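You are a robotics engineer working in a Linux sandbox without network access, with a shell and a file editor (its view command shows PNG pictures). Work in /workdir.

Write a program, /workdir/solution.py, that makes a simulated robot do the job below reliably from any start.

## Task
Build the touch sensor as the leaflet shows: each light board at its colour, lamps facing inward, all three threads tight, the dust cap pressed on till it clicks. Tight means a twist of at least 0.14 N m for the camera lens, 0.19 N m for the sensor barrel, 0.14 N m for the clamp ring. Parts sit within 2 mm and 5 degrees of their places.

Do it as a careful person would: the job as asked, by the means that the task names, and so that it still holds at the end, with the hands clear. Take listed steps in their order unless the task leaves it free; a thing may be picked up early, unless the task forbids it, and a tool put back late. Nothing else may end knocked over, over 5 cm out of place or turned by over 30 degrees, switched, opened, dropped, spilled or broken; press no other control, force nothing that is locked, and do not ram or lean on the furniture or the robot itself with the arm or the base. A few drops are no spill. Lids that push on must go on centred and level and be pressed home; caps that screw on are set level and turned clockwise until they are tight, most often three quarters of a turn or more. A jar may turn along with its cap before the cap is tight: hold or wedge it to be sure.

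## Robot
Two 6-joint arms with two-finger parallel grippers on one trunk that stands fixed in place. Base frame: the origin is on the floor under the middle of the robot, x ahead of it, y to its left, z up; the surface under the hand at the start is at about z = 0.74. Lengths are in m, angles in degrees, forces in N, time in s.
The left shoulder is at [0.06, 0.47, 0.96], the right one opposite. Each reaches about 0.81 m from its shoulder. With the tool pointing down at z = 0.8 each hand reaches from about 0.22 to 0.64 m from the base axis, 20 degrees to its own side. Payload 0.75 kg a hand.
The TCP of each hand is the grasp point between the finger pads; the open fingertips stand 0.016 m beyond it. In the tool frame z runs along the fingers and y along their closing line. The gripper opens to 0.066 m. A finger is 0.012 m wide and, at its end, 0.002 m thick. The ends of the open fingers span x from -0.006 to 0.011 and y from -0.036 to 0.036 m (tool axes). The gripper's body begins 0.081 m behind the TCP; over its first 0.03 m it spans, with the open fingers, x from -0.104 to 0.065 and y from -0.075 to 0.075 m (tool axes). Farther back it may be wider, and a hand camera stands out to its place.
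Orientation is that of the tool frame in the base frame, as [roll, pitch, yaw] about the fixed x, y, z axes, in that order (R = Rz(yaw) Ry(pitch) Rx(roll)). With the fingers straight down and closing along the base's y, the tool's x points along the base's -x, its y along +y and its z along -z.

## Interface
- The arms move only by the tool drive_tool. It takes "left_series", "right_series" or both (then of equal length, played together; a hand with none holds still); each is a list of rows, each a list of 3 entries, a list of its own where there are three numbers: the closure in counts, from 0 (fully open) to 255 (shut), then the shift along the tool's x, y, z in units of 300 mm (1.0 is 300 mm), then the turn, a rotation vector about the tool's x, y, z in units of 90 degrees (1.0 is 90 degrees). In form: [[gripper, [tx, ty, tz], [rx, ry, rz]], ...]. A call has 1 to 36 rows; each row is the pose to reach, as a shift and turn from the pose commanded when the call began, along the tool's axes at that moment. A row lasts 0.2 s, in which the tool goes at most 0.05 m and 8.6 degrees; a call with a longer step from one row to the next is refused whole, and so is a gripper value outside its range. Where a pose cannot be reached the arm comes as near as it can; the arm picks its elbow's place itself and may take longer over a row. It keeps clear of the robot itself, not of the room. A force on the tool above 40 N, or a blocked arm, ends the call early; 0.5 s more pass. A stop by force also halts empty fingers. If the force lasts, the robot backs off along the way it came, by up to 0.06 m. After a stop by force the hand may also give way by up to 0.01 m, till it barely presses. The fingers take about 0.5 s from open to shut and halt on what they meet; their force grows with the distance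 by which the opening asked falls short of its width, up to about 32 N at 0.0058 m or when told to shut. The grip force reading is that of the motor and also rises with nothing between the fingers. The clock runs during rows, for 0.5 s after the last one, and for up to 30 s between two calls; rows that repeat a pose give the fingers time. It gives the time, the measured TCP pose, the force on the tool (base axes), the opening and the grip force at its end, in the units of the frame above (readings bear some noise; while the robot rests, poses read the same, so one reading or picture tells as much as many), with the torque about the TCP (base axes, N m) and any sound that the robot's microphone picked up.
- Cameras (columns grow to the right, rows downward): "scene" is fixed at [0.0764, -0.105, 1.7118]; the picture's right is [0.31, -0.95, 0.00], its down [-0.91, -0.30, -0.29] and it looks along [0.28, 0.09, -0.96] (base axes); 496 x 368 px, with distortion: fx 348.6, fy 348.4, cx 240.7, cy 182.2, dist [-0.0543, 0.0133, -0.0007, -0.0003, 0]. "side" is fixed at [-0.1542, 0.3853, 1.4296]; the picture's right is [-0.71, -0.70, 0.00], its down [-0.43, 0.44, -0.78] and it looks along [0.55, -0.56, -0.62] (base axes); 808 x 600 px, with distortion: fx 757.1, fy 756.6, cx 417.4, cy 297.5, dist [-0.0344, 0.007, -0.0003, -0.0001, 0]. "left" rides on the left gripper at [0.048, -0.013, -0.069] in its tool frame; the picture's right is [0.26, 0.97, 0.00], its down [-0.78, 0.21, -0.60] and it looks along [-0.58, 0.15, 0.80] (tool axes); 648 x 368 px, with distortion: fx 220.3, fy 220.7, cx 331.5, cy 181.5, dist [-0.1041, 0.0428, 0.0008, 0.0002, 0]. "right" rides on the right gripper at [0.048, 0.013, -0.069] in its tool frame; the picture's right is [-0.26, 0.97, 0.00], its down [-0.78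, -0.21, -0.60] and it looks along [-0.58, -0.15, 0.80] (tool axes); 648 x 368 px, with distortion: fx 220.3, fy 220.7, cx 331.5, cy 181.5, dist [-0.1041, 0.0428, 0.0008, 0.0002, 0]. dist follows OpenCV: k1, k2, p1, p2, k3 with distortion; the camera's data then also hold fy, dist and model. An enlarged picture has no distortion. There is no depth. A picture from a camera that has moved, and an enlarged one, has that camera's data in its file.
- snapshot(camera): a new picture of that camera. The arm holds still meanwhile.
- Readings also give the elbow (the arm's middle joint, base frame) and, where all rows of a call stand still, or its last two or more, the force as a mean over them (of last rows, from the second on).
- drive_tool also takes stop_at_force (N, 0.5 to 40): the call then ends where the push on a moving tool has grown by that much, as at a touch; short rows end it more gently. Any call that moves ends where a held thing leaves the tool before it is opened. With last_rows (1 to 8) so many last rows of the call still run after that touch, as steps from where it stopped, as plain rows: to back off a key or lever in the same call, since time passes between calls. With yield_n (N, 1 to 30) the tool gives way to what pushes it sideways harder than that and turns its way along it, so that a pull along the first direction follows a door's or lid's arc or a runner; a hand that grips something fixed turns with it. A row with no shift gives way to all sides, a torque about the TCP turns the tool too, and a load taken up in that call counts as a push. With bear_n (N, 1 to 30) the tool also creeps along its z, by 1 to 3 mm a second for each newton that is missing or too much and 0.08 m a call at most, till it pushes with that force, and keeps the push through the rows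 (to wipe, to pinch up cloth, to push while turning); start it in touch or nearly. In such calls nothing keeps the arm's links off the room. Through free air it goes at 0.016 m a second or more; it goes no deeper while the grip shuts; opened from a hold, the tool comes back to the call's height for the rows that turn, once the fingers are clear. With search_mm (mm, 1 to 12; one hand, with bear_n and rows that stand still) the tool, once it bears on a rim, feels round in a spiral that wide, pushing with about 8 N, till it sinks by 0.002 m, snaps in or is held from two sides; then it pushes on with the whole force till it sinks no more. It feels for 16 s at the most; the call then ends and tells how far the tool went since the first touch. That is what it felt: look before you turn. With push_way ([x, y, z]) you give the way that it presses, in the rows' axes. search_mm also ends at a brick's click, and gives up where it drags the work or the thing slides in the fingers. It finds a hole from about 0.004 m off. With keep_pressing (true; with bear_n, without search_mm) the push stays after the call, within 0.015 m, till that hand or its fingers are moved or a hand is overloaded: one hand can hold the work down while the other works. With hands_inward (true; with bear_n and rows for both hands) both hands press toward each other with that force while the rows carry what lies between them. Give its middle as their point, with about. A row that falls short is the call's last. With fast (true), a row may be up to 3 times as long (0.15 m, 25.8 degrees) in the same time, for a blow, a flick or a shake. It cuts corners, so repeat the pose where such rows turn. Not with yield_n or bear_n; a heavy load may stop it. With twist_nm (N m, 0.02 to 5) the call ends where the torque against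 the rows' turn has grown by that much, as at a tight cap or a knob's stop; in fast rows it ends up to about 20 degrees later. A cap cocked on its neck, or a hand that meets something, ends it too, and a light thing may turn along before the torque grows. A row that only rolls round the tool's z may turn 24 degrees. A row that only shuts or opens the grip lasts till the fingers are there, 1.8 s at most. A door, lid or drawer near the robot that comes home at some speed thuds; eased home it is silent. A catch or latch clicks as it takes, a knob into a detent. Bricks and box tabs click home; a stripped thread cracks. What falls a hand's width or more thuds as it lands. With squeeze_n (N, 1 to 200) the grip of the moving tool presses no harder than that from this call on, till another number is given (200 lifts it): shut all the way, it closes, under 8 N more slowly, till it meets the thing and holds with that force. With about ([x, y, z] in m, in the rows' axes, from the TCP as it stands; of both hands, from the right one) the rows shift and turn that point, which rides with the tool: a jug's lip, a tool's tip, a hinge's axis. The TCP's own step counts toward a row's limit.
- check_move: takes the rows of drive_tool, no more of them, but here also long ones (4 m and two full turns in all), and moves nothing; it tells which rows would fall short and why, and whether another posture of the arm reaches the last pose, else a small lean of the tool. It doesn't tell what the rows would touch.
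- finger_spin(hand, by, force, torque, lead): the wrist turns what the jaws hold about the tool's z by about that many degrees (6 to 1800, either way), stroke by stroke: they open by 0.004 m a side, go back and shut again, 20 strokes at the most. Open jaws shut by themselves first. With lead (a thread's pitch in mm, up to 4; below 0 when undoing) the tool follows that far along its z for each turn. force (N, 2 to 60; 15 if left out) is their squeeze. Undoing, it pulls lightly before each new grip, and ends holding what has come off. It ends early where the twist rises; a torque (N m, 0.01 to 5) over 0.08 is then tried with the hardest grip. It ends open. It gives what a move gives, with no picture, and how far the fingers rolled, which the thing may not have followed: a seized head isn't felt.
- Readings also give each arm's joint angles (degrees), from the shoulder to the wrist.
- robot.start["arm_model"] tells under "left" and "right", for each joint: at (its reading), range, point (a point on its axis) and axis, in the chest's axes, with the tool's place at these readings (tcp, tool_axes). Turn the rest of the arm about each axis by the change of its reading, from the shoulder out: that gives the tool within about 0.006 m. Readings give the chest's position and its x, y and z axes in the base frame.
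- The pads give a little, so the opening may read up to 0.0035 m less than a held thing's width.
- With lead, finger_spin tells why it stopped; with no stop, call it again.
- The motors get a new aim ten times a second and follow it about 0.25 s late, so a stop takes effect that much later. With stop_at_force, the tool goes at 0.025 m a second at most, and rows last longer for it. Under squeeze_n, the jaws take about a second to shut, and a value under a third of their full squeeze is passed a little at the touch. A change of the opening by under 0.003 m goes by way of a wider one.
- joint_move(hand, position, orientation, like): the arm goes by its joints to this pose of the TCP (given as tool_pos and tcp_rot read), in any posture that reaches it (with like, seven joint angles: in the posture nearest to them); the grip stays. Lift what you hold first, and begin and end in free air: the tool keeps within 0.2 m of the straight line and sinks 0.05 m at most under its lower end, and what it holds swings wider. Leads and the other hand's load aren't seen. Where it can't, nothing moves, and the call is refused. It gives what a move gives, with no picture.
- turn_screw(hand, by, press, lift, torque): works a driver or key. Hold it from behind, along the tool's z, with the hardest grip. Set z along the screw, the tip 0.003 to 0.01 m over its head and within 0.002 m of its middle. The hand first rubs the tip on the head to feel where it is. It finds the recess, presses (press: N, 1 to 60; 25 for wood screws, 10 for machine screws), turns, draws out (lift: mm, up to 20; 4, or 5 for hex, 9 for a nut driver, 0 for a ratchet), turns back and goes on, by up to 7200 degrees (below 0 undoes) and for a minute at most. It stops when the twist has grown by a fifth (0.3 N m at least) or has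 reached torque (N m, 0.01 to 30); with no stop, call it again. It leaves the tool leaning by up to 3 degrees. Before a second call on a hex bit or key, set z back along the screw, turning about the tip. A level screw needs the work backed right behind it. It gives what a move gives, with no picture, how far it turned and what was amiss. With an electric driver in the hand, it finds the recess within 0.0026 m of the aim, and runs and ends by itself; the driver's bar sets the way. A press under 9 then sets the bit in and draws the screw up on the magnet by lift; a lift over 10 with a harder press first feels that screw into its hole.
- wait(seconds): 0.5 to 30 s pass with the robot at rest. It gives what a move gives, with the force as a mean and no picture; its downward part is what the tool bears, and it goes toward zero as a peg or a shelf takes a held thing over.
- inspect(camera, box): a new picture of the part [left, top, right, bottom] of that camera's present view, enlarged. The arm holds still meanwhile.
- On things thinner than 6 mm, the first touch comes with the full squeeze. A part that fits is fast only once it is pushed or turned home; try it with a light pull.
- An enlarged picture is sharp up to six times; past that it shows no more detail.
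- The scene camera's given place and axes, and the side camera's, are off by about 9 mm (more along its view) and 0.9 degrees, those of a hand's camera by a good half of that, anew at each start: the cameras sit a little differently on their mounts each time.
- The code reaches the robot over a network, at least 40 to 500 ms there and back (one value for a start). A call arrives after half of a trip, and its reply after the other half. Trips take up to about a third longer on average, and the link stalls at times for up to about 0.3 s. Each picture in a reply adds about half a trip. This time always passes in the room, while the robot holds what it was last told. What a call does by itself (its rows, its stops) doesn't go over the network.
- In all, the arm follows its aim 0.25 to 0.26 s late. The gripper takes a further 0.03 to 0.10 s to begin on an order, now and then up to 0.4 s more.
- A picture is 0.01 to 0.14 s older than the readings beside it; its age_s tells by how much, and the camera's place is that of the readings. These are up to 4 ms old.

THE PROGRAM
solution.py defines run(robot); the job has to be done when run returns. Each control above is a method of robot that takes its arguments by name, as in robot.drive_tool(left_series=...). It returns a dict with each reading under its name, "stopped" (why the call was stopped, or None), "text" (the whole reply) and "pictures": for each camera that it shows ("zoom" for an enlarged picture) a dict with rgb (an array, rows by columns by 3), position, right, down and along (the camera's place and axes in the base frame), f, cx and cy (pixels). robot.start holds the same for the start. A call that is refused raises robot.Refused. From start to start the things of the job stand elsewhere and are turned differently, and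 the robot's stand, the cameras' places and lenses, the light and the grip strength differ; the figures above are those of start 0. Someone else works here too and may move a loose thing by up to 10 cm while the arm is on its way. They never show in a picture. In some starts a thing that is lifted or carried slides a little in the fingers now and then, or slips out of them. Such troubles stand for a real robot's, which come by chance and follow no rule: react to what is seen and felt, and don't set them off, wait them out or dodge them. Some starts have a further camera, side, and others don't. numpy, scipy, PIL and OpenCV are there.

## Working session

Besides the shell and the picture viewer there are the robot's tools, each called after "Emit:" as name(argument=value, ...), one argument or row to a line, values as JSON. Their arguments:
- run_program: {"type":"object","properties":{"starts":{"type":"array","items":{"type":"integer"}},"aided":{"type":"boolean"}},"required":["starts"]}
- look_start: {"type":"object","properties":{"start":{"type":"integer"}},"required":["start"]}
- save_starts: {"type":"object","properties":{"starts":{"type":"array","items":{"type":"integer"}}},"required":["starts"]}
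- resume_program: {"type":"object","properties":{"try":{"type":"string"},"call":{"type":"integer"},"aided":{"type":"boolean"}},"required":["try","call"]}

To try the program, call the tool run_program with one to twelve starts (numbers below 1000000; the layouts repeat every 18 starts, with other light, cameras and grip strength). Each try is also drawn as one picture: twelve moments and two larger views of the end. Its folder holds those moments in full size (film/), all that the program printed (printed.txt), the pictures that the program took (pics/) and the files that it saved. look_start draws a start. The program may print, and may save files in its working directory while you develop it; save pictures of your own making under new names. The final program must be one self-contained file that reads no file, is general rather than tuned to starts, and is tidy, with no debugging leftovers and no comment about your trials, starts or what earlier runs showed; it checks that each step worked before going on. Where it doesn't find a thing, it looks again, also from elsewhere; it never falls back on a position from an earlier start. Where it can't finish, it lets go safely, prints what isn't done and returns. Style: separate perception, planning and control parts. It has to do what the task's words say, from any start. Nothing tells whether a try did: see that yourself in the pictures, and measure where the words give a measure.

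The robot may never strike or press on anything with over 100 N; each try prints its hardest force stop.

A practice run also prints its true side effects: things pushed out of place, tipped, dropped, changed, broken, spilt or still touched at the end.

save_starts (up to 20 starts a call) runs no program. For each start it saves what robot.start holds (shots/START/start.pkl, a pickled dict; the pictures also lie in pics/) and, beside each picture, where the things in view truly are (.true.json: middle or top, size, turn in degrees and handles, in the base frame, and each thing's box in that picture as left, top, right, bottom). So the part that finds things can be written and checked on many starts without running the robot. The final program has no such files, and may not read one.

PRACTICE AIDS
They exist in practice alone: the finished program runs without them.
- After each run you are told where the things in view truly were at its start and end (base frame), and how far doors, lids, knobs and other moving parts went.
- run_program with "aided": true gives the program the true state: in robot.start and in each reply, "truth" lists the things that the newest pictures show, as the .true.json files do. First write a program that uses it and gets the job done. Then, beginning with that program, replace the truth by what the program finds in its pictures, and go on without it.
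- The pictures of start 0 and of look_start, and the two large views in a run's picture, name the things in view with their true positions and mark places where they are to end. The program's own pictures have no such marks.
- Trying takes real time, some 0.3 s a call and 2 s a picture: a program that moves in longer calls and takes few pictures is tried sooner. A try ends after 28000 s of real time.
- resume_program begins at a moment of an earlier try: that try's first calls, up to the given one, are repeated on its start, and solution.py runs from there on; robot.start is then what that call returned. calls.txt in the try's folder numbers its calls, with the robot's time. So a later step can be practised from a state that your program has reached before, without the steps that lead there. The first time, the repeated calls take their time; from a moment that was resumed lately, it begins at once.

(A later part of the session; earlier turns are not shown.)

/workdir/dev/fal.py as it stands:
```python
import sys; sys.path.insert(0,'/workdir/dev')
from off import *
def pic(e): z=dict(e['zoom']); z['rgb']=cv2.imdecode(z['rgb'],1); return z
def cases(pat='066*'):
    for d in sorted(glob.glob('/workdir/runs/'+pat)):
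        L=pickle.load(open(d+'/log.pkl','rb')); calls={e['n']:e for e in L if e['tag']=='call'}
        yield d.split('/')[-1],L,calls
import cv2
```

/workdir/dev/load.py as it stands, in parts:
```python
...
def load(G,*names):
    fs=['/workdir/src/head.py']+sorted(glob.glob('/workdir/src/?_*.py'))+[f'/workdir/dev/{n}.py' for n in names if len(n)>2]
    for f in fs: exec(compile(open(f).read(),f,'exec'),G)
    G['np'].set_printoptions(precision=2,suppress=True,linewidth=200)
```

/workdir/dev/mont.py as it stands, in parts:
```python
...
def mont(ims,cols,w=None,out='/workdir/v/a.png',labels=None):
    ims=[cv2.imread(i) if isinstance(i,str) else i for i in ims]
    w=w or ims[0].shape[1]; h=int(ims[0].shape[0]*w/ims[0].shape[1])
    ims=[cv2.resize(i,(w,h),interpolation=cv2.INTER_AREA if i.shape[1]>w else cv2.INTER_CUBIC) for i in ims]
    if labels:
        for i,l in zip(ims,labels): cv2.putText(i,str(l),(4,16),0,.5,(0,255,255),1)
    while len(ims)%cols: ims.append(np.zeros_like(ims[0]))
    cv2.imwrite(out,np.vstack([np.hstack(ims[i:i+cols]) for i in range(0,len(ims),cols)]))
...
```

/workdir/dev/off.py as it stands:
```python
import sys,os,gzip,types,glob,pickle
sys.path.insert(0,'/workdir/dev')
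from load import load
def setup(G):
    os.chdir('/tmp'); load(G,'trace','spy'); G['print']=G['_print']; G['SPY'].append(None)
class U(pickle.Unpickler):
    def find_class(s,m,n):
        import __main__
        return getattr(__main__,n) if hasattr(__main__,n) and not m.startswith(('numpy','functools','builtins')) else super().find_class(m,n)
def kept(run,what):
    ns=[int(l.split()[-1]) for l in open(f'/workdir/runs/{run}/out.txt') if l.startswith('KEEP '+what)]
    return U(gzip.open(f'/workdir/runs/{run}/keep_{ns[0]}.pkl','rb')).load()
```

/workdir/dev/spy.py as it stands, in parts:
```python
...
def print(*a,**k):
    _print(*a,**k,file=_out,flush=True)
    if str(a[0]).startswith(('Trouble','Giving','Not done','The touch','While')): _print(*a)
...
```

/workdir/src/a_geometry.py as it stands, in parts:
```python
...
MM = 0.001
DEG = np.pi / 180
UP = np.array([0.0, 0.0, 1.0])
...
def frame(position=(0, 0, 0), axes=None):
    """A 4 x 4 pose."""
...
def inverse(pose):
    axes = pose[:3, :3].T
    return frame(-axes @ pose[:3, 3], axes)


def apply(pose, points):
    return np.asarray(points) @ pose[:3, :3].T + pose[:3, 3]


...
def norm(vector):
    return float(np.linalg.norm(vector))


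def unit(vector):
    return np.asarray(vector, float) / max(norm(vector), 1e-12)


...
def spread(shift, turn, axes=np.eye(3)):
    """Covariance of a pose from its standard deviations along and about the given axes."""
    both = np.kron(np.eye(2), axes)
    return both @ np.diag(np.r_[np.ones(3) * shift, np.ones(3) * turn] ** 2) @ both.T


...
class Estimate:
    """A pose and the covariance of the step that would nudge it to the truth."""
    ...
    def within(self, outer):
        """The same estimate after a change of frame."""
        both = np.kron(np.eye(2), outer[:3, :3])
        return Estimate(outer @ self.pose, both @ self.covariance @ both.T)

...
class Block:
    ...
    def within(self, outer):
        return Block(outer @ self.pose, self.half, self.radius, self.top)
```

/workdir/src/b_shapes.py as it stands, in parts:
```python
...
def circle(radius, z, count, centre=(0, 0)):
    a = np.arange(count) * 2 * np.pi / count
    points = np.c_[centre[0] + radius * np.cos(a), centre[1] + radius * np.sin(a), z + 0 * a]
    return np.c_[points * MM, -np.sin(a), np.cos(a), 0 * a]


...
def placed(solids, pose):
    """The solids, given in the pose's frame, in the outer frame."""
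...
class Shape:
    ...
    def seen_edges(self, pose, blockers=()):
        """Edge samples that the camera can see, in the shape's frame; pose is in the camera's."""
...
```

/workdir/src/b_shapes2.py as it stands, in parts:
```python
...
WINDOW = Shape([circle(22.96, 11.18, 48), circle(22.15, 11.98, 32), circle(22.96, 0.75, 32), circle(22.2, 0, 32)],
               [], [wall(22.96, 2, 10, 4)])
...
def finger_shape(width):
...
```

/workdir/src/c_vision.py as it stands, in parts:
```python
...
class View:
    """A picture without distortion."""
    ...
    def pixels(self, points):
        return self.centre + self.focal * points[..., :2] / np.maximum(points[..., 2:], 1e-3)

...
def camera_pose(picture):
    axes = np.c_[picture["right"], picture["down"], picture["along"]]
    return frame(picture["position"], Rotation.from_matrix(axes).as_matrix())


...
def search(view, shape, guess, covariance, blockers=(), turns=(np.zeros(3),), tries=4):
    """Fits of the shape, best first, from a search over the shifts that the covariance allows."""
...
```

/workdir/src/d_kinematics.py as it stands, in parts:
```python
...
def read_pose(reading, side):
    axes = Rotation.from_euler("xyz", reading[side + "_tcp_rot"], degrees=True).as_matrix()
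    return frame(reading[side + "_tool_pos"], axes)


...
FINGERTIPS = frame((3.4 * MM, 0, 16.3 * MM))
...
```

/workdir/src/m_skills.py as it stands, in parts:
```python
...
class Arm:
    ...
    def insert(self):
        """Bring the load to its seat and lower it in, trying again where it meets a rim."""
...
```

View /workdir/runs/067_start81/film.png

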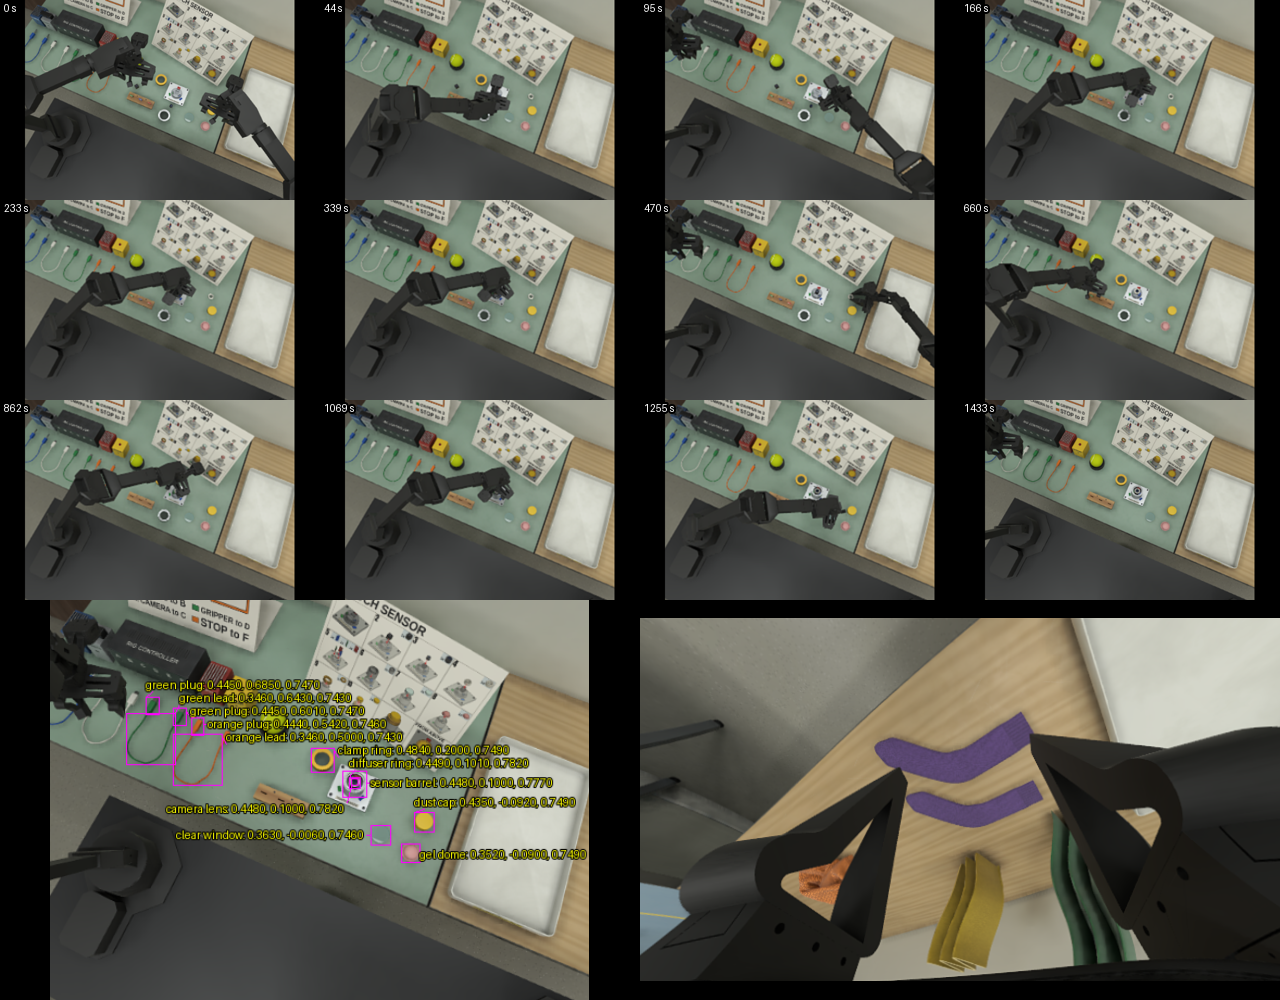

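```bash
cd /workdir; cat dev/mont.py | head -20; ls runs/067_start81/pics | tail -120 | grep png | tr '\n' ' '; python3 - <<'E'
import cv2,numpy as np,glob
ns=[488,489,498,499,500,514,528,542,553,554,555,568,580,581,601,615]
fs=sorted(glob.glob('/workdir/runs/067_start81/pics/*_zoom.png'))
have={int(f.split('/')[-1].split('_')[0]):f for f in fs}
print(sorted(have)[-70:])
E
```

```text
import sys,cv2,numpy as np
def mont(ims,cols,w=None,out='/workdir/v/a.png',labels=None):
    ims=[cv2.imread(i) if isinstance(i,str) else i for i in ims]
    w=w or ims[0].shape[1]; h=int(ims[0].shape[0]*w/ims[0].shape[1])
    ims=[cv2.resize(i,(w,h),interpolation=cv2.INTER_AREA if i.shape[1]>w else cv2.INTER_CUBIC) for i in ims]
    if labels:
        for i,l in zip(ims,labels): cv2.putText(i,str(l),(4,16),0,.5,(0,255,255),1)
    while len(ims)%cols: ims.append(np.zeros_like(ims[0]))
    cv2.imwrite(out,np.vstack([np.hstack(ims[i:i+cols]) for i in range(0,len(ims),cols)]))
if __name__=='__main__':
    mont(sys.argv[3:],int(sys.argv[1]),int(sys.argv[2]),labels=[f.split('/')[-1][:-4] for f in sys.argv[3:]])
469_zoom.png 470_zoom.png 472_zoom.png 538_zoom.png 539_zoom.png 541_zoom.png 542_zoom.png 552_zoom.png 553_zoom.png 554_zoom.png 557_zoom.png 568_zoom.png 572_zoom.png 573_zoom.png 574_zoom.png 575_zoom.png 576_zoom.png 577_zoom.png 578_zoom.png 579_zoom.png 583_zoom.png 587_zoom.png 588_zoom.png 589_zoom.png 590_zoom.png 591_zoom.png 592_zoom.png 593_zoom.png 594_zoom.png 597_zoom.png 598_zoom.png 608_zoom.png 609_zoom.png 610_zoom.png 613_zoom.png 624_zoom.png 625_zoom.png 636_zoom.png 637_zoom.png 638_zoom.png 643_zoom.png 658_zoom.png 662_zoom.png 663_zoom.png 664_zoom.png 665_zoom.png 666_zoom.png 667_zoom.png 668_zoom.png 669_zoom.png 672_zoom.png 677_zoom.png 678_zoom.png 679_zoom.png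 680_zoom.png 681_zoom.png 682_zoom.png 683_zoom.png 684_zoom.png 687_zoom.png [433, 434, 435, 436, 438, 440, 441, 455, 456, 463, 469, 470, 472, 538, 539, 541, 542, 552, 553, 554, 557, 568, 572, 573, 574, 575, 576, 577, 578, 579, 583, 587, 588, 589, 590, 591, 592, 593, 594, 597, 598, 608, 609, 610, 613, 624, 625, 636, 637, 638, 643, 658, 662, 663, 664, 665, 666, 667, 668, 669, 672, 677, 678, 679, 680, 681, 682, 683, 684, 687]
```

```bash
cd /workdir; python3 dev/mont.py 4 400 $(for n in 541 542 553 554 568 583 597 598 609 610 624 625 637 638 658 672 687; do echo runs/067_start81/pics/${n}_zoom.png; done)
```

```text
(no output)
```

View /workdir/v/a.png

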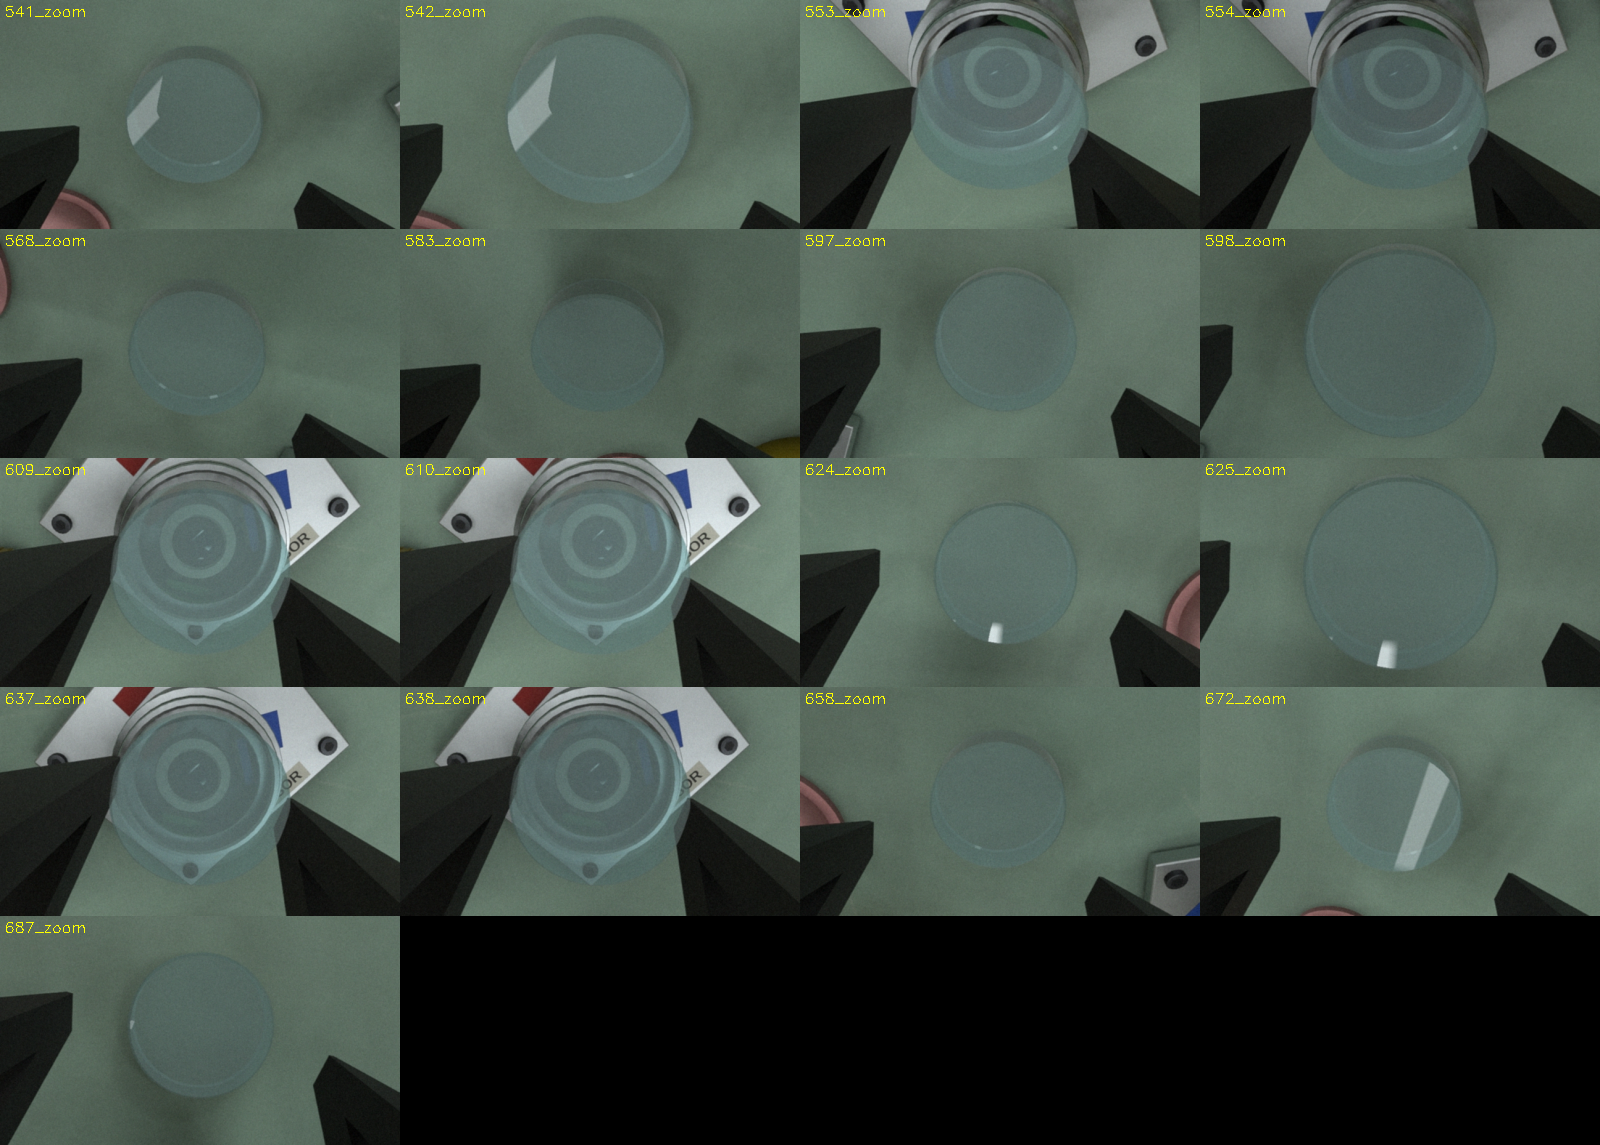

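```bash
cd /workdir; cat dev/load.py dev/trace.py | head -60; cat runs/067_start81/pics/568_zoom.json; sed -n 1,179p src/d_kinematics.py | grep -n -A12 "def mount\|def expected\|^FINGERTIPS"; ls runs/067_start74/pics | grep png | tail -130 | tr '\n' ' '
```

```text
import glob,pickle,sys,time
from mont import mont
def load(G,*names):
    fs=['/workdir/src/head.py']+sorted(glob.glob('/workdir/src/?_*.py'))+[f'/workdir/dev/{n}.py' for n in names if len(n)>2]
    for f in fs: exec(compile(open(f).read(),f,'exec'),G)
    G['np'].set_printoptions(precision=2,suppress=True,linewidth=200)
def f1(a): return np.array2string(np.asarray(a,float),precision=1,separator=' ',suppress_small=True)
def dm(d): return f1(np.asarray(d)[:3]/MM)+f1(np.asarray(d)[3:]/DEG)
def describe(T,p):
    s='%s%.0f c%.1f'%(T.side[0],np.arcsin(-T.grip[2,0])/DEG,T.cost)
    if p.sides==1:
        az=heading(T.grip[:3,1])-np.pi/2; lean=np.arcsin(-T.grip[2,0])
        s+=' az%.0f lo%.0f ah%.0f dr%.0f'%(wrapped(az)/DEG,T.grip[2,3]/MM-5*abs(np.sin(lean)),T.grip[:3,3]@level(az)/MM,T.drop/MM)
    return s
def trace(eye,what,fit,guess,shape,blockers):
    h=eye.hand; C=h.model.mount() if 'held' in what or 'fingers' in what else h.model.camera(h.angles)
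    note('fit',what=what,pose=fit.pose,guess=guess,shape=[k for k,v in globals().items() if v is shape][:1],width=h.width,bl=[b.astype(np.float32) for b in blockers],n=h.robot.n,support=fit.support,camera=C,truth=h.robot.truth.get(what.replace(' held','')))
    print('   see#%d %s %.2f %d'%(h.robot.n,what,fit.support,fit.count),dm(difference(C@fit.pose,C@guess)))
{"position": [0.2998, -0.0091, 0.8428], "right": [-0.117, 0.9923, -0.0417], "down": [0.6556, 0.1088, 0.7473], "along": [0.746, 0.0601, -0.6633], "f": 502.2, "cx": 321.7, "cy": 358.5, "age_s": 0.036}84:FINGERTIPS = frame((3.4 * MM, 0, 16.3 * MM))
85-CAMERA_PLACES = {"left": np.array([47.8, -12.66, -69.5]) * MM, "right": np.array([47.8, 12.66, -69.5]) * MM}
86-ERROR_SIZES = np.r_[np.array([0.7, 0.7, 0.7, 2, 2, 2]) * DEG,
87-                    np.array([20, 20, 8]) * MM, np.array([0.6, 0.6, 1.5]) * DEG,
88-                    np.array([5, 5, 5]) * MM, np.array([0.6, 0.6, 0.6]) * DEG]
89-
90-
91-class ArmModel:
92-    """Where an arm's hand and camera truly are, in the frame of the sensor's base.
93-
94-    The hand's frame has the tool's axes and its origin between the fingertips. The errors are the
95-    joints' zero points, the arm's stand and the camera's mount; they are learnt from pictures.
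96-    """
--
115:    def mount(self, errors=None):
116-        """The camera's pose in the hand's frame."""
117-        errors = self.errors if errors is None else errors
118-        return nudged(inverse(FINGERTIPS) @ self.given_mount, errors[12:])
119-
120-    def camera(self, angles, errors=None):
121-        return self.hand(angles, errors) @ self.mount(errors)
122-
123-    @property
124-    def shoulder(self):
125-        return apply(self.stand(self.errors), self.chain.shoulder)
126-
127-    @property
--
159:    def expected(self, angles, estimate):
160-        """An estimate as the camera would have it, with the model's own doubt added."""
161-        _, jacobian = self.linearised(angles, estimate.pose)
162-        seen = estimate.within(self.in_camera(angles, self.errors))
163-        return Estimate(seen.pose, seen.covariance + jacobian @ self.covariance @ jacobian.T)
164-
165-    def learn(self, angles, fit):
166-        """Take in a fit of the base at these angles or, without angles, one of the fingers."""
167-        weight = np.linalg.inv(2 * fit.covariance + spread(0.12 * MM, 0.04 * DEG))
168-        self.sightings.append((angles, fit.pose, weight))
169-        for _ in range(3 if len(self.sightings) < 8 else 1):
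170-            information = np.diag(ERROR_SIZES ** -2)
171-            pull = -information @ self.errors
337_zoom.png 347_zoom.png 352_zoom.png 353_zoom.png 355_zoom.png 356_zoom.png 359_zoom.png 360_zoom.png 361_zoom.png 362_zoom.png 364_zoom.png 365_zoom.png 374_zoom.png 375_zoom.png 380_zoom.png 385_zoom.png 386_zoom.png 388_zoom.png 389_zoom.png 401_zoom.png 402_zoom.png 409_zoom.png 416_zoom.png 422_zoom.png 423_zoom.png 424_zoom.png 425_zoom.png 428_zoom.png 429_zoom.png 441_zoom.png 442_zoom.png 449_zoom.png 455_zoom.png 462_zoom.png 464_zoom.png 470_zoom.png 471_zoom.png 472_zoom.png 473_zoom.png 475_zoom.png 476_zoom.png 477_zoom.png 478_zoom.png 479_zoom.png 480_zoom.png 481_zoom.png 482_zoom.png 485_zoom.png 486_zoom.png 502_zoom.png 503_zoom.png 511_zoom.png 520_zoom.png 532_zoom.png 538_zoom.png 539_zoom.png 541_zoom.png 640_zoom.png 641_zoom.png 643_zoom.png 647_zoom.png 648_zoom.png 649_zoom.png 650_zoom.png 651_zoom.png 652_zoom.png 653_zoom.png 654_zoom.png 658_zoom.png 659_zoom.png 669_zoom.png 670_zoom.png 679_zoom.png 684_zoom.png 685_zoom.png 687_zoom.png 688_zoom.png 702_zoom.png 703_zoom.png 704_zoom.png 707_zoom.png 735_zoom.png 736_zoom.png 737_zoom.png 738_zoom.png 739_zoom.png 740_zoom.png 741_zoom.png 742_zoom.png 744_zoom.png 747_zoom.png 750_zoom.png 753_zoom.png 757_zoom.png 758_zoom.png 760_zoom.png 761_zoom.png 772_zoom.png 773_zoom.png 789_zoom.png 791_zoom.png 803_zoom.png 808_zoom.png 809_zoom.png 814_zoom.png 815_zoom.png 827_zoom.png 828_zoom.png 834_zoom.png 839_zoom.png 840_zoom.png 842_zoom.png 843_zoom.png 854_zoom.png 855_zoom.png 859_zoom.png 866_zoom.png 867_zoom.png 869_zoom.png 958_zoom.png 959_zoom.png 961_zoom.png 962_zoom.png 974_zoom.png 975_zoom.png 985_zoom.png 990_zoom.png 991_zoom.png 992_zoom.png 993_zoom.png 
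```

```bash
cd /workdir; python3 dev/mont.py 4 400 $(for n in 643 658 659 670 679 685 688 702 703 704 707 735 736 741 742 744 747 750 753 758 761 773 789 791; do echo runs/067_start74/pics/${n}_zoom.png; done)
```

```text
(no output)
```

View /workdir/v/a.png

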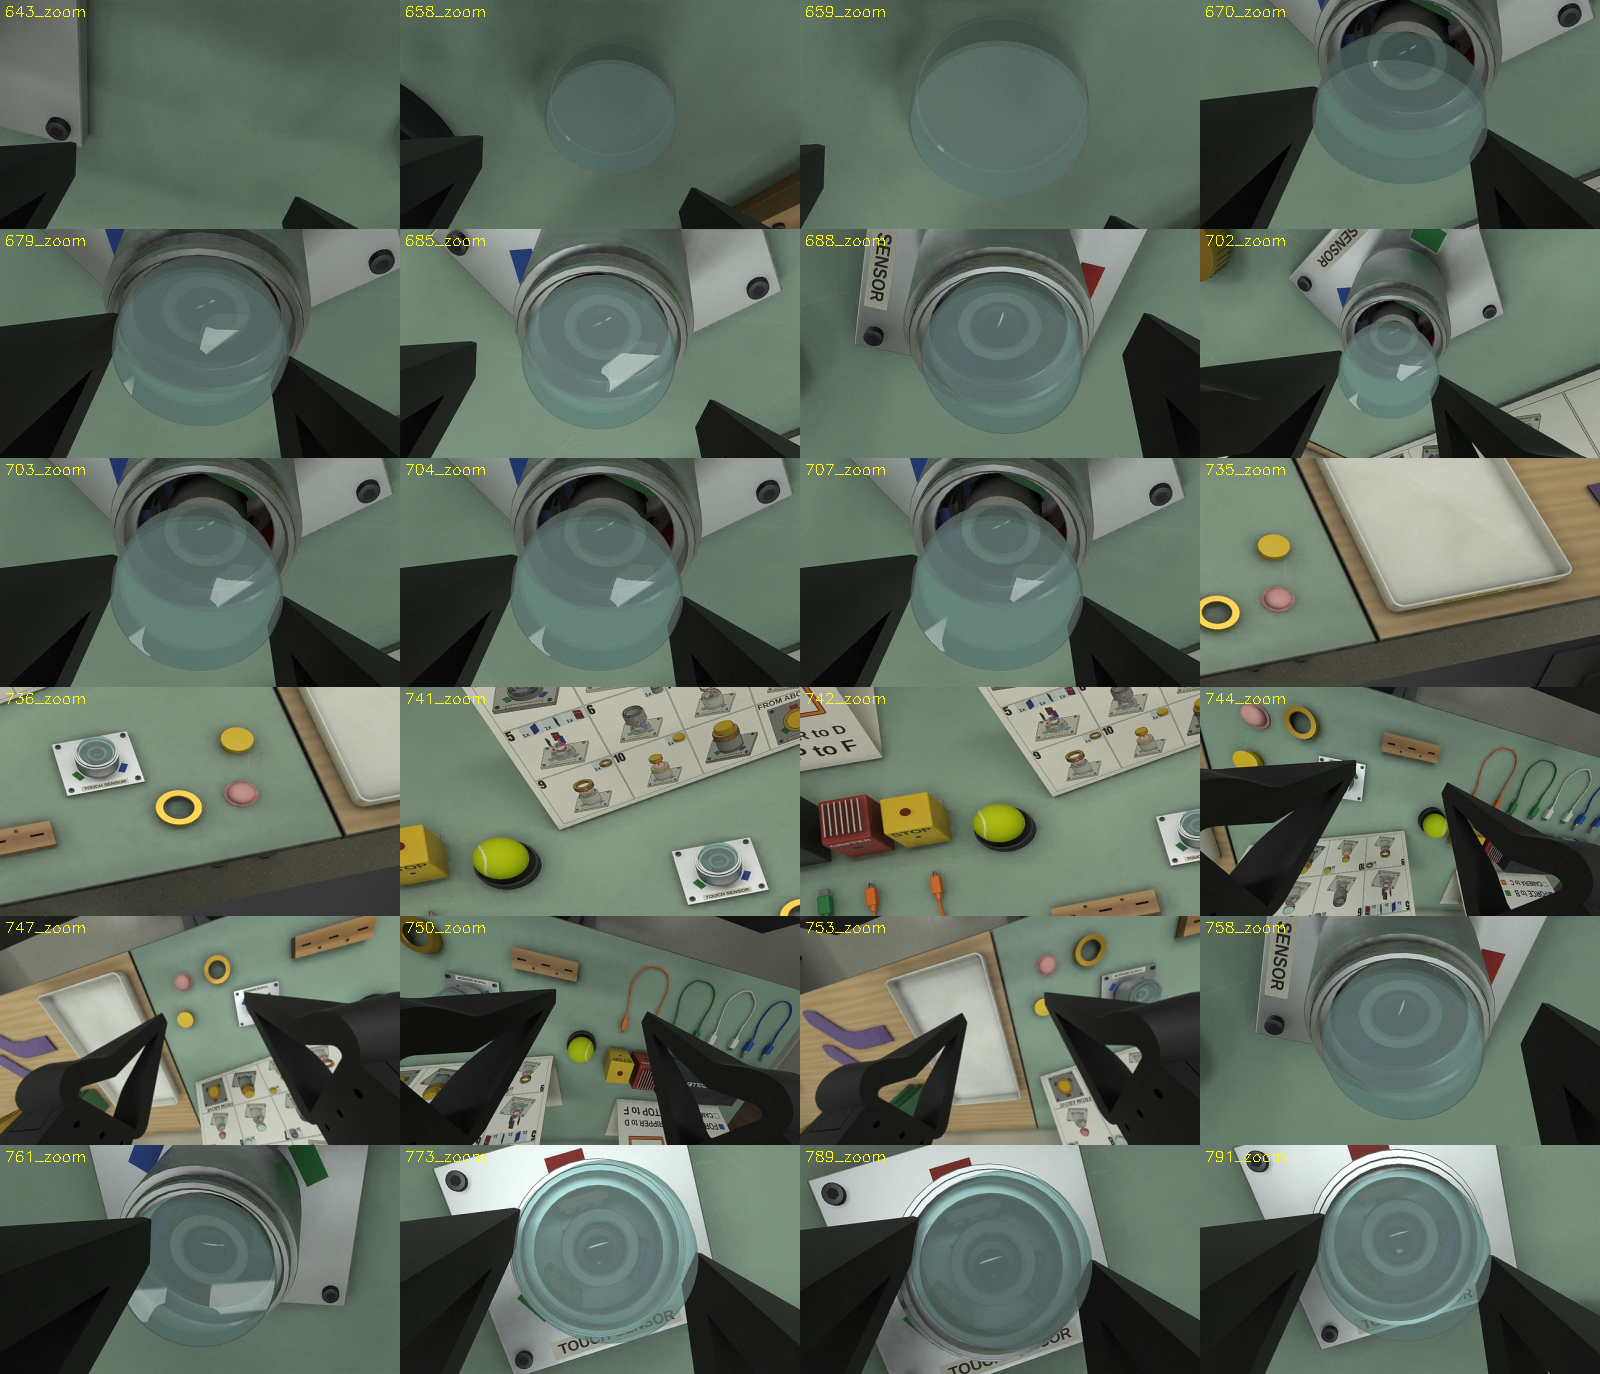

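```bash
cd /workdir; grep -h "see#.* clear window" runs/0[45]*/out.txt | awk '{k=($4=="held")?"held":"free"; s=($4=="held")?$5:$4; print k,s}' | sort | awk '{a[$1]=a[$1]" "$2} END{for(k in a) print k,a[k]}'; cat dev/fits.py | head -30
cat > dev/win.py <<'E'
import sys; sys.path.insert(0,'/workdir/dev')
from fal import *
import json
setup(globals())
def shot(run,n):
    z=json.load(open(f'/workdir/runs/{run}/pics/{n:03d}_zoom.json')); z['rgb']=cv2.imread(f'/workdir/runs/{run}/pics/{n:03d}_zoom.png')[...,::-1].copy(); return z
def draw(z,shape,pose,bl=()):
    v=View(z); im=np.ascontiguousarray(np.clip(z['rgb'][...,::-1]*1.5,0,255).astype(np.uint8))
    for p in v.pixels(apply(pose,shape.seen_edges(pose,bl)[:,:3])): cv2.circle(im,(int(p[0]*4),int(p[1]*4)),5,(0,0,255),-1,16,2)
    return im
E
cat > /tmp/w1.py <<'E'
import sys; sys.path.insert(0,'/workdir/dev')
exec(open('/workdir/dev/win.py').read())
ims=[];lab=[];out=[]
for n in (541,542,568,583,597,598,624,625,658,672,687):
    z=shot('067_start81',n); v=View(z); g=Estimate(frame((.361,-.004,.74)),spread(8*MM,2*DEG)).within(inverse(v.pose))
    f=search(v,WINDOW,g.pose,g.covariance,tries=8)[0]; print(n,'%.2f'%f.support,f.count,'grain %.2f'%v.grain,'f',v.focal,z['rgb'].shape); ims.append(draw(z,WINDOW,f.pose)); lab.append('%d %.2f'%(n,f.support))
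mont(ims,4,400,labels=lab)
E
python3 /tmp/w1.py
```

```text
free  0.06 0.55 0.57 0.59 0.61 0.61 0.64 0.65 0.66 0.67 0.68 0.69 0.70 0.71 0.71 0.71 0.71 0.72 0.72 0.72 0.74 0.75 0.75 0.75 0.75 0.76 0.76 0.76 0.77 0.77 0.77 0.78 0.79 0.79 0.79 0.79 0.80 0.80 0.80 0.80 0.80 0.80 0.81 0.81 0.81 0.81 0.81 0.81 0.81 0.81 0.82 0.82 0.82 0.83 0.84 0.84 0.84 0.84 0.84 0.84 0.84 0.85 0.85 0.85 0.85 0.87 0.87 0.88 0.88 0.88 0.90 0.90 0.90 0.92
held  0.48 0.50 0.54 0.55 0.55 0.56 0.57 0.58 0.59 0.59 0.59 0.59 0.60 0.61 0.61 0.62 0.62 0.62 0.63 0.63 0.63 0.63 0.63 0.63 0.64 0.64 0.65 0.65 0.66 0.66 0.67 0.67 0.68 0.68 0.68 0.68 0.68 0.68 0.69 0.69 0.70 0.70 0.71 0.71 0.72 0.72 0.72 0.72 0.73 0.73 0.73 0.73 0.74 0.74 0.74 0.76 0.76 0.76 0.76 0.76 0.77 0.77 0.77 0.78 0.78 0.79 0.79 0.79 0.82
# fits.py RUN cols width calls... : draw the fits made on these pictures
import sys; sys.path.insert(0,'/workdir/dev')
from load import *
load(globals(),'over')
def loadlog(r):
    L=pickle.load(open(f'/workdir/runs/{r}/log.pkl','rb')); Z={e['n']:e['zoom'] for e in L if e['tag']=='call' and e.get('zoom')}
    return L,Z
def viewof(z): return View(dict(z,rgb=cv2.imdecode(z['rgb'],1)))
if __name__=='__main__':
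    cols,w=int(sys.argv[1]),int(sys.argv[2]); ims=[]
    for a in sys.argv[3:]:
        if '_' in a: L,Z=loadlog(a); continue
        raw=a.endswith('r'); n=int(a.rstrip('r')); v=viewof(Z[n])
        items=[] if raw else [(globals()[e['shape'][0]] if e['shape'] else finger_shape(e['width']),e['pose'],e['bl'],(0,0,255)) for e in L if e['tag']=='fit' and e['n']==n]
        im=draw(v,items,1); m=(im.shape[1]-int(im.shape[0]*1.2))//2; im=im[:,m:im.shape[1]-m]; im=cv2.resize(im,(w,int(w/1.2)),interpolation=cv2.INTER_AREA); cv2.putText(im,a,(4,14),0,.5,(0,255,255),1); ims.append(im)
    while len(ims)%cols: ims.append(ims[0]*0)
    cv2.imwrite('/workdir/v/a.png',np.vstack([np.hstack(ims[i:i+cols]) for i in range(0,len(ims),cols)]))
541 0.47 152 grain 2.59 f 514.4 (372, 648, 3)
542 0.51 152 grain 2.56 f 701.6 (372, 648, 3)
568 0.38 152 grain 2.53 f 502.2 (372, 648, 3)
583 0.38 152 grain 2.53 f 490.3 (372, 648, 3)
597 0.52 152 grain 2.56 f 552.0 (372, 648, 3)
598 0.52 152 grain 2.53 f 741.6 (372, 648, 3)
624 0.45 152 grain 2.59 f 550.7 (372, 648, 3)
625 0.47 152 grain 2.53 f 747.7 (372, 648, 3)
658 0.42 152 grain 2.58 f 505.8 (372, 648, 3)
672 0.41 152 grain 2.58 f 512.1 (372, 648, 3)
687 0.36 152 grain 2.54 f 576.6 (372, 648, 3)Traceback (most recent call last):
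  File "/tmp/w1.py", line 7, in <module>
    mont(ims,4,400,labels=lab)
    ^^^^
NameError: name 'mont' is not defined
```

View /workdir/v/a.png

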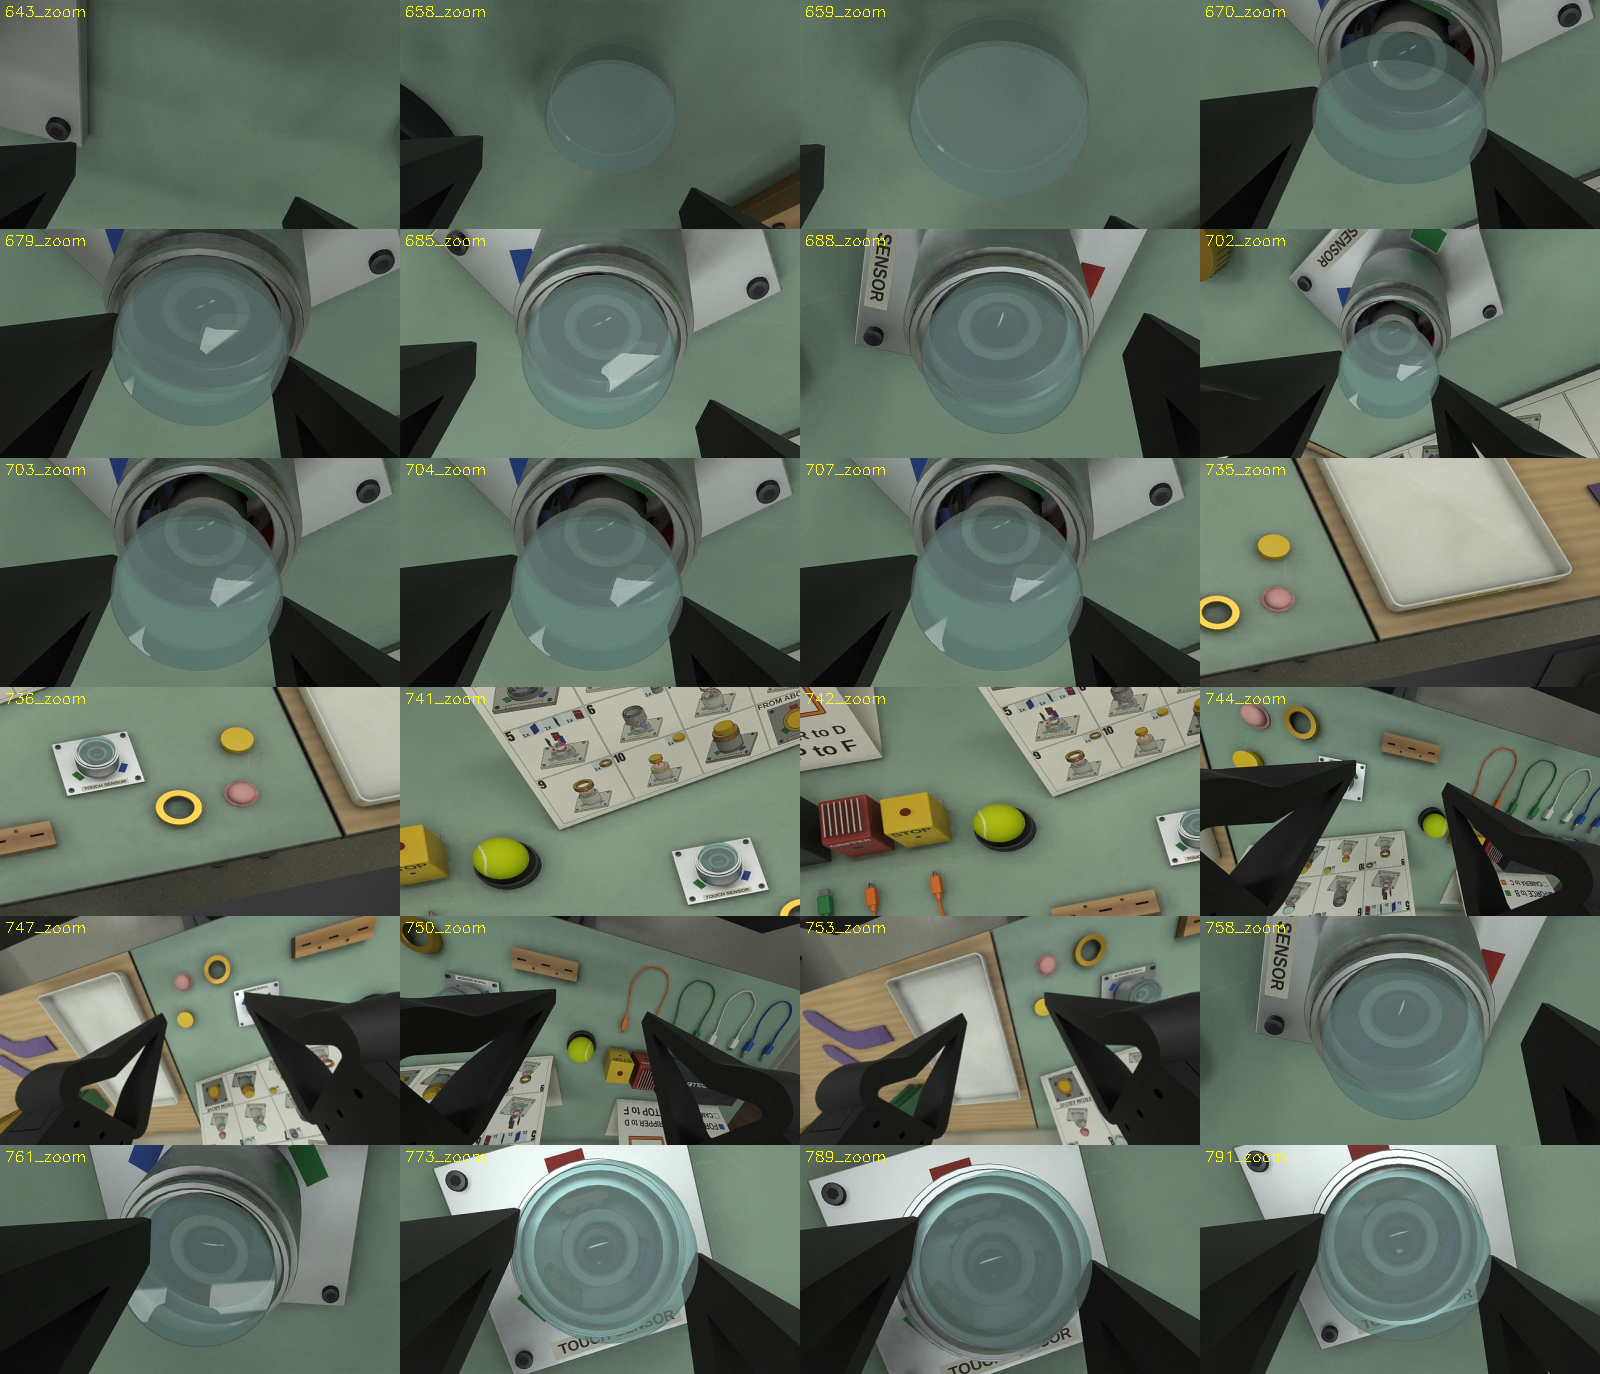

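```bash
cd /workdir; sed -i 's/^import json/import json\nfrom mont import mont/' dev/win.py; sed -n 97,114p src/d_kinematics.py; cat > /tmp/w2.py <<'E'
import sys; sys.path.insert(0,'/workdir/dev')
exec(open('/workdir/dev/win.py').read())
z=shot('067_start81',568); p=z['rgb'][20:80,20:200].astype(np.float32); d=(p-cv2.GaussianBlur(p,(0,0),4)).reshape(-1,3); print(np.cov(d.T)); print(z['rgb'][20:80,100:200].mean((0,1)),z['rgb'][170:220,290:350].mean((0,1)))
S=pickle.load(open(glob.glob('/workdir/shots/*/start.pkl')[0],'rb'))
def mount(side): return inverse(FINGERTIPS)@inverse(read_pose(S,side))@camera_pose(S['pictures'][side])
T=[]
for n in (541,568,583,597,624,658,672,687): T.append(('s',shot('067_start81',n),frame((.361,-.004,.74))))
T.append(('empty',shot('067_start74',643),None))
for r,ns in (('067_start81',(553,609,637)),('067_start74',(670,679,703,773))):
    for n in ns: T.append(('h',shot(r,n),None))
def variant(z,blur,gain,cb):
    v=View(z); raw=v.raw; grey=raw.mean(2,keepdims=True); ch=cv2.GaussianBlur(raw-grey,(0,0),cb) if cb else raw-grey
    v.rgb=cv2.GaussianBlur(grey+gain*ch,(0,0),blur); detail=v.rgb-cv2.GaussianBlur(v.rgb,(0,0),2.0); v.grain=max(.5,1.5*float(np.median(np.linalg.norm(detail,axis=2)))); return v
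V=[(.7,1,0),(1.2,1,0),(1.6,1,0),(1,3,1),(1.2,4,1),(.8,4,1.3)]
ims=[];lab=[]
for kind,z,pose in T:
    C=camera_pose(z); bl=()
    if kind=='s': g=Estimate(pose,spread(6*MM,2*DEG)).within(inverse(C)); turns=[np.zeros(3)]
    elif kind=='empty':
        ray=C[:3,:3]@unit([(324-z['cx'])/z['f'],(186-z['cy'])/z['f'],1]); g=Estimate(frame(C[:3,3]+ray*(.74-C[2,3])/ray[2]),spread(6*MM,2*DEG)).within(inverse(C))
    else:
        ray=unit([(324-z['cx'])/z['f'],(186-z['cy'])/z['f'],1]); side=min(('left','right'),key=lambda s:norm(unit(inverse(mount(s))[:3,3])-ray))
        M=mount(side); H=C@inverse(M); g=Estimate(frame(H[:3,3]-UP*.008),spread(3*MM,4*DEG)).within(inverse(C)); bl=placed(finger_shape(.0455).solids,inverse(M))
    row=[];ref=None
    for i,a in enumerate(V):
        v=variant(z,*a); f=search(v,WINDOW,g.pose,g.covariance,bl,tries=8)[0]; ref=f.pose if ref is None else ref
        row.append('%.2f(%.1f,%.1f)'%(f.support,norm(f.pose[:3,3]-ref[:3,3])/MM,np.degrees(np.arccos(min(1,f.pose[:3,2]@ref[:3,2])))))
        if i==3: ims.append(draw(z,WINDOW,f.pose,bl)); lab.append('%s %.2f'%(kind,f.support))
    print(kind,*row)
mont(ims,4,400,labels=lab)
E
python3 /tmp/w2.py
```

```text
    def __init__(self, chain, start, robot_pose):
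        self.chain = chain
        self.robot_pose = robot_pose
        tool, camera = chain.pose(chain.measured(start)), camera_pose(start["pictures"][chain.side])
        self.given_mount = frame(CAMERA_PLACES[chain.side], tool[:3, :3].T @ camera[:3, :3])
        self.camera_offsets = [difference(camera, tool @ self.given_mount)]
        self.errors = np.zeros(18)
        self.covariance = np.diag(ERROR_SIZES ** 2)
        self.sightings = []

    def stand(self, errors):
        return frame(errors[6:9], rotation(errors[9:12])) @ self.robot_pose

    def hand(self, angles, errors=None):
        errors = self.errors if errors is None else errors
        return self.stand(errors) @ self.chain.pose(angles + errors[:6]) @ FINGERTIPS

[[6.64 5.34 5.29]
 [5.34 6.71 5.37]
 [5.29 5.37 6.64]]
[82.47 97.63 86.1 ] [ 83.72 102.96  96.22]
s 0.47(0.0,0.0) 0.51(0.0,0.1) 0.49(0.0,0.0) 0.52(0.1,0.1) 0.53(0.0,0.1) 0.52(0.1,0.1)
s 0.38(0.0,0.0) 0.43(0.1,0.1) 0.44(0.1,0.2) 0.49(0.0,0.1) 0.52(0.1,0.2) 0.51(0.0,0.1)
s 0.38(0.0,0.0) 0.43(0.0,0.1) 0.42(0.1,0.1) 0.50(0.1,0.0) 0.53(0.1,0.0) 0.52(0.1,0.0)
s 0.52(0.0,0.0) 0.53(0.1,0.2) 0.51(0.2,0.4) 0.57(0.0,0.0) 0.56(0.0,0.1) 0.60(0.1,0.1)
s 0.44(0.0,0.0) 0.47(0.1,0.1) 0.45(0.2,0.0) 0.55(0.0,0.1) 0.55(0.0,0.2) 0.57(0.0,0.1)
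s 0.42(0.0,0.0) 0.48(0.0,0.0) 0.48(0.1,0.1) 0.53(0.1,0.1) 0.57(0.2,0.1) 0.55(0.1,0.1)
s 0.41(0.0,0.0) 0.45(0.1,0.1) 0.46(0.1,0.2) 0.51(0.1,0.2) 0.54(0.1,0.2) 0.53(0.1,0.2)
s 0.36(0.0,0.0) 0.42(0.0,0.1) 0.40(0.1,0.2) 0.50(0.0,0.1) 0.50(0.0,0.2) 0.51(0.0,0.1)
empty 0.10(0.0,0.0) 0.12(3.0,2.9) 0.12(2.8,1.9) 0.09(13.4,1.7) 0.08(9.2,3.1) 0.09(10.3,0.9)
h 0.41(0.0,0.0) 0.44(0.0,0.1) 0.44(0.0,0.1) 0.50(0.1,0.1) 0.50(0.0,0.1) 0.50(0.0,0.1)
h 0.38(0.0,0.0) 0.41(0.1,1.1) 0.39(0.0,0.7) 0.48(6.7,3.1) 0.51(6.7,3.1) 0.50(6.7,3.1)
h 0.40(0.0,0.0) 0.41(0.1,0.6) 0.40(0.1,0.8) 0.39(0.0,0.1) 0.38(13.9,4.6) 0.40(14.1,4.5)
h 0.71(0.0,0.0) 0.66(0.0,0.0) 0.62(0.0,0.0) 0.67(0.0,0.0) 0.63(0.0,0.0) 0.68(0.0,0.0)
h 0.40(0.0,0.0) 0.38(13.0,2.4) 0.37(13.0,2.6) 0.39(0.7,0.5) 0.36(10.0,4.5) 0.39(0.2,0.5)
h 0.30(0.0,0.0) 0.30(4.0,3.3) 0.29(4.0,3.2) 0.28(4.3,0.2) 0.32(4.1,3.1) 0.32(4.1,3.3)
h 0.53(0.0,0.0) 0.52(0.4,0.7) 0.47(0.5,1.4) 0.52(0.3,0.5) 0.48(0.4,0.8) 0.52(0.2,0.4)
```

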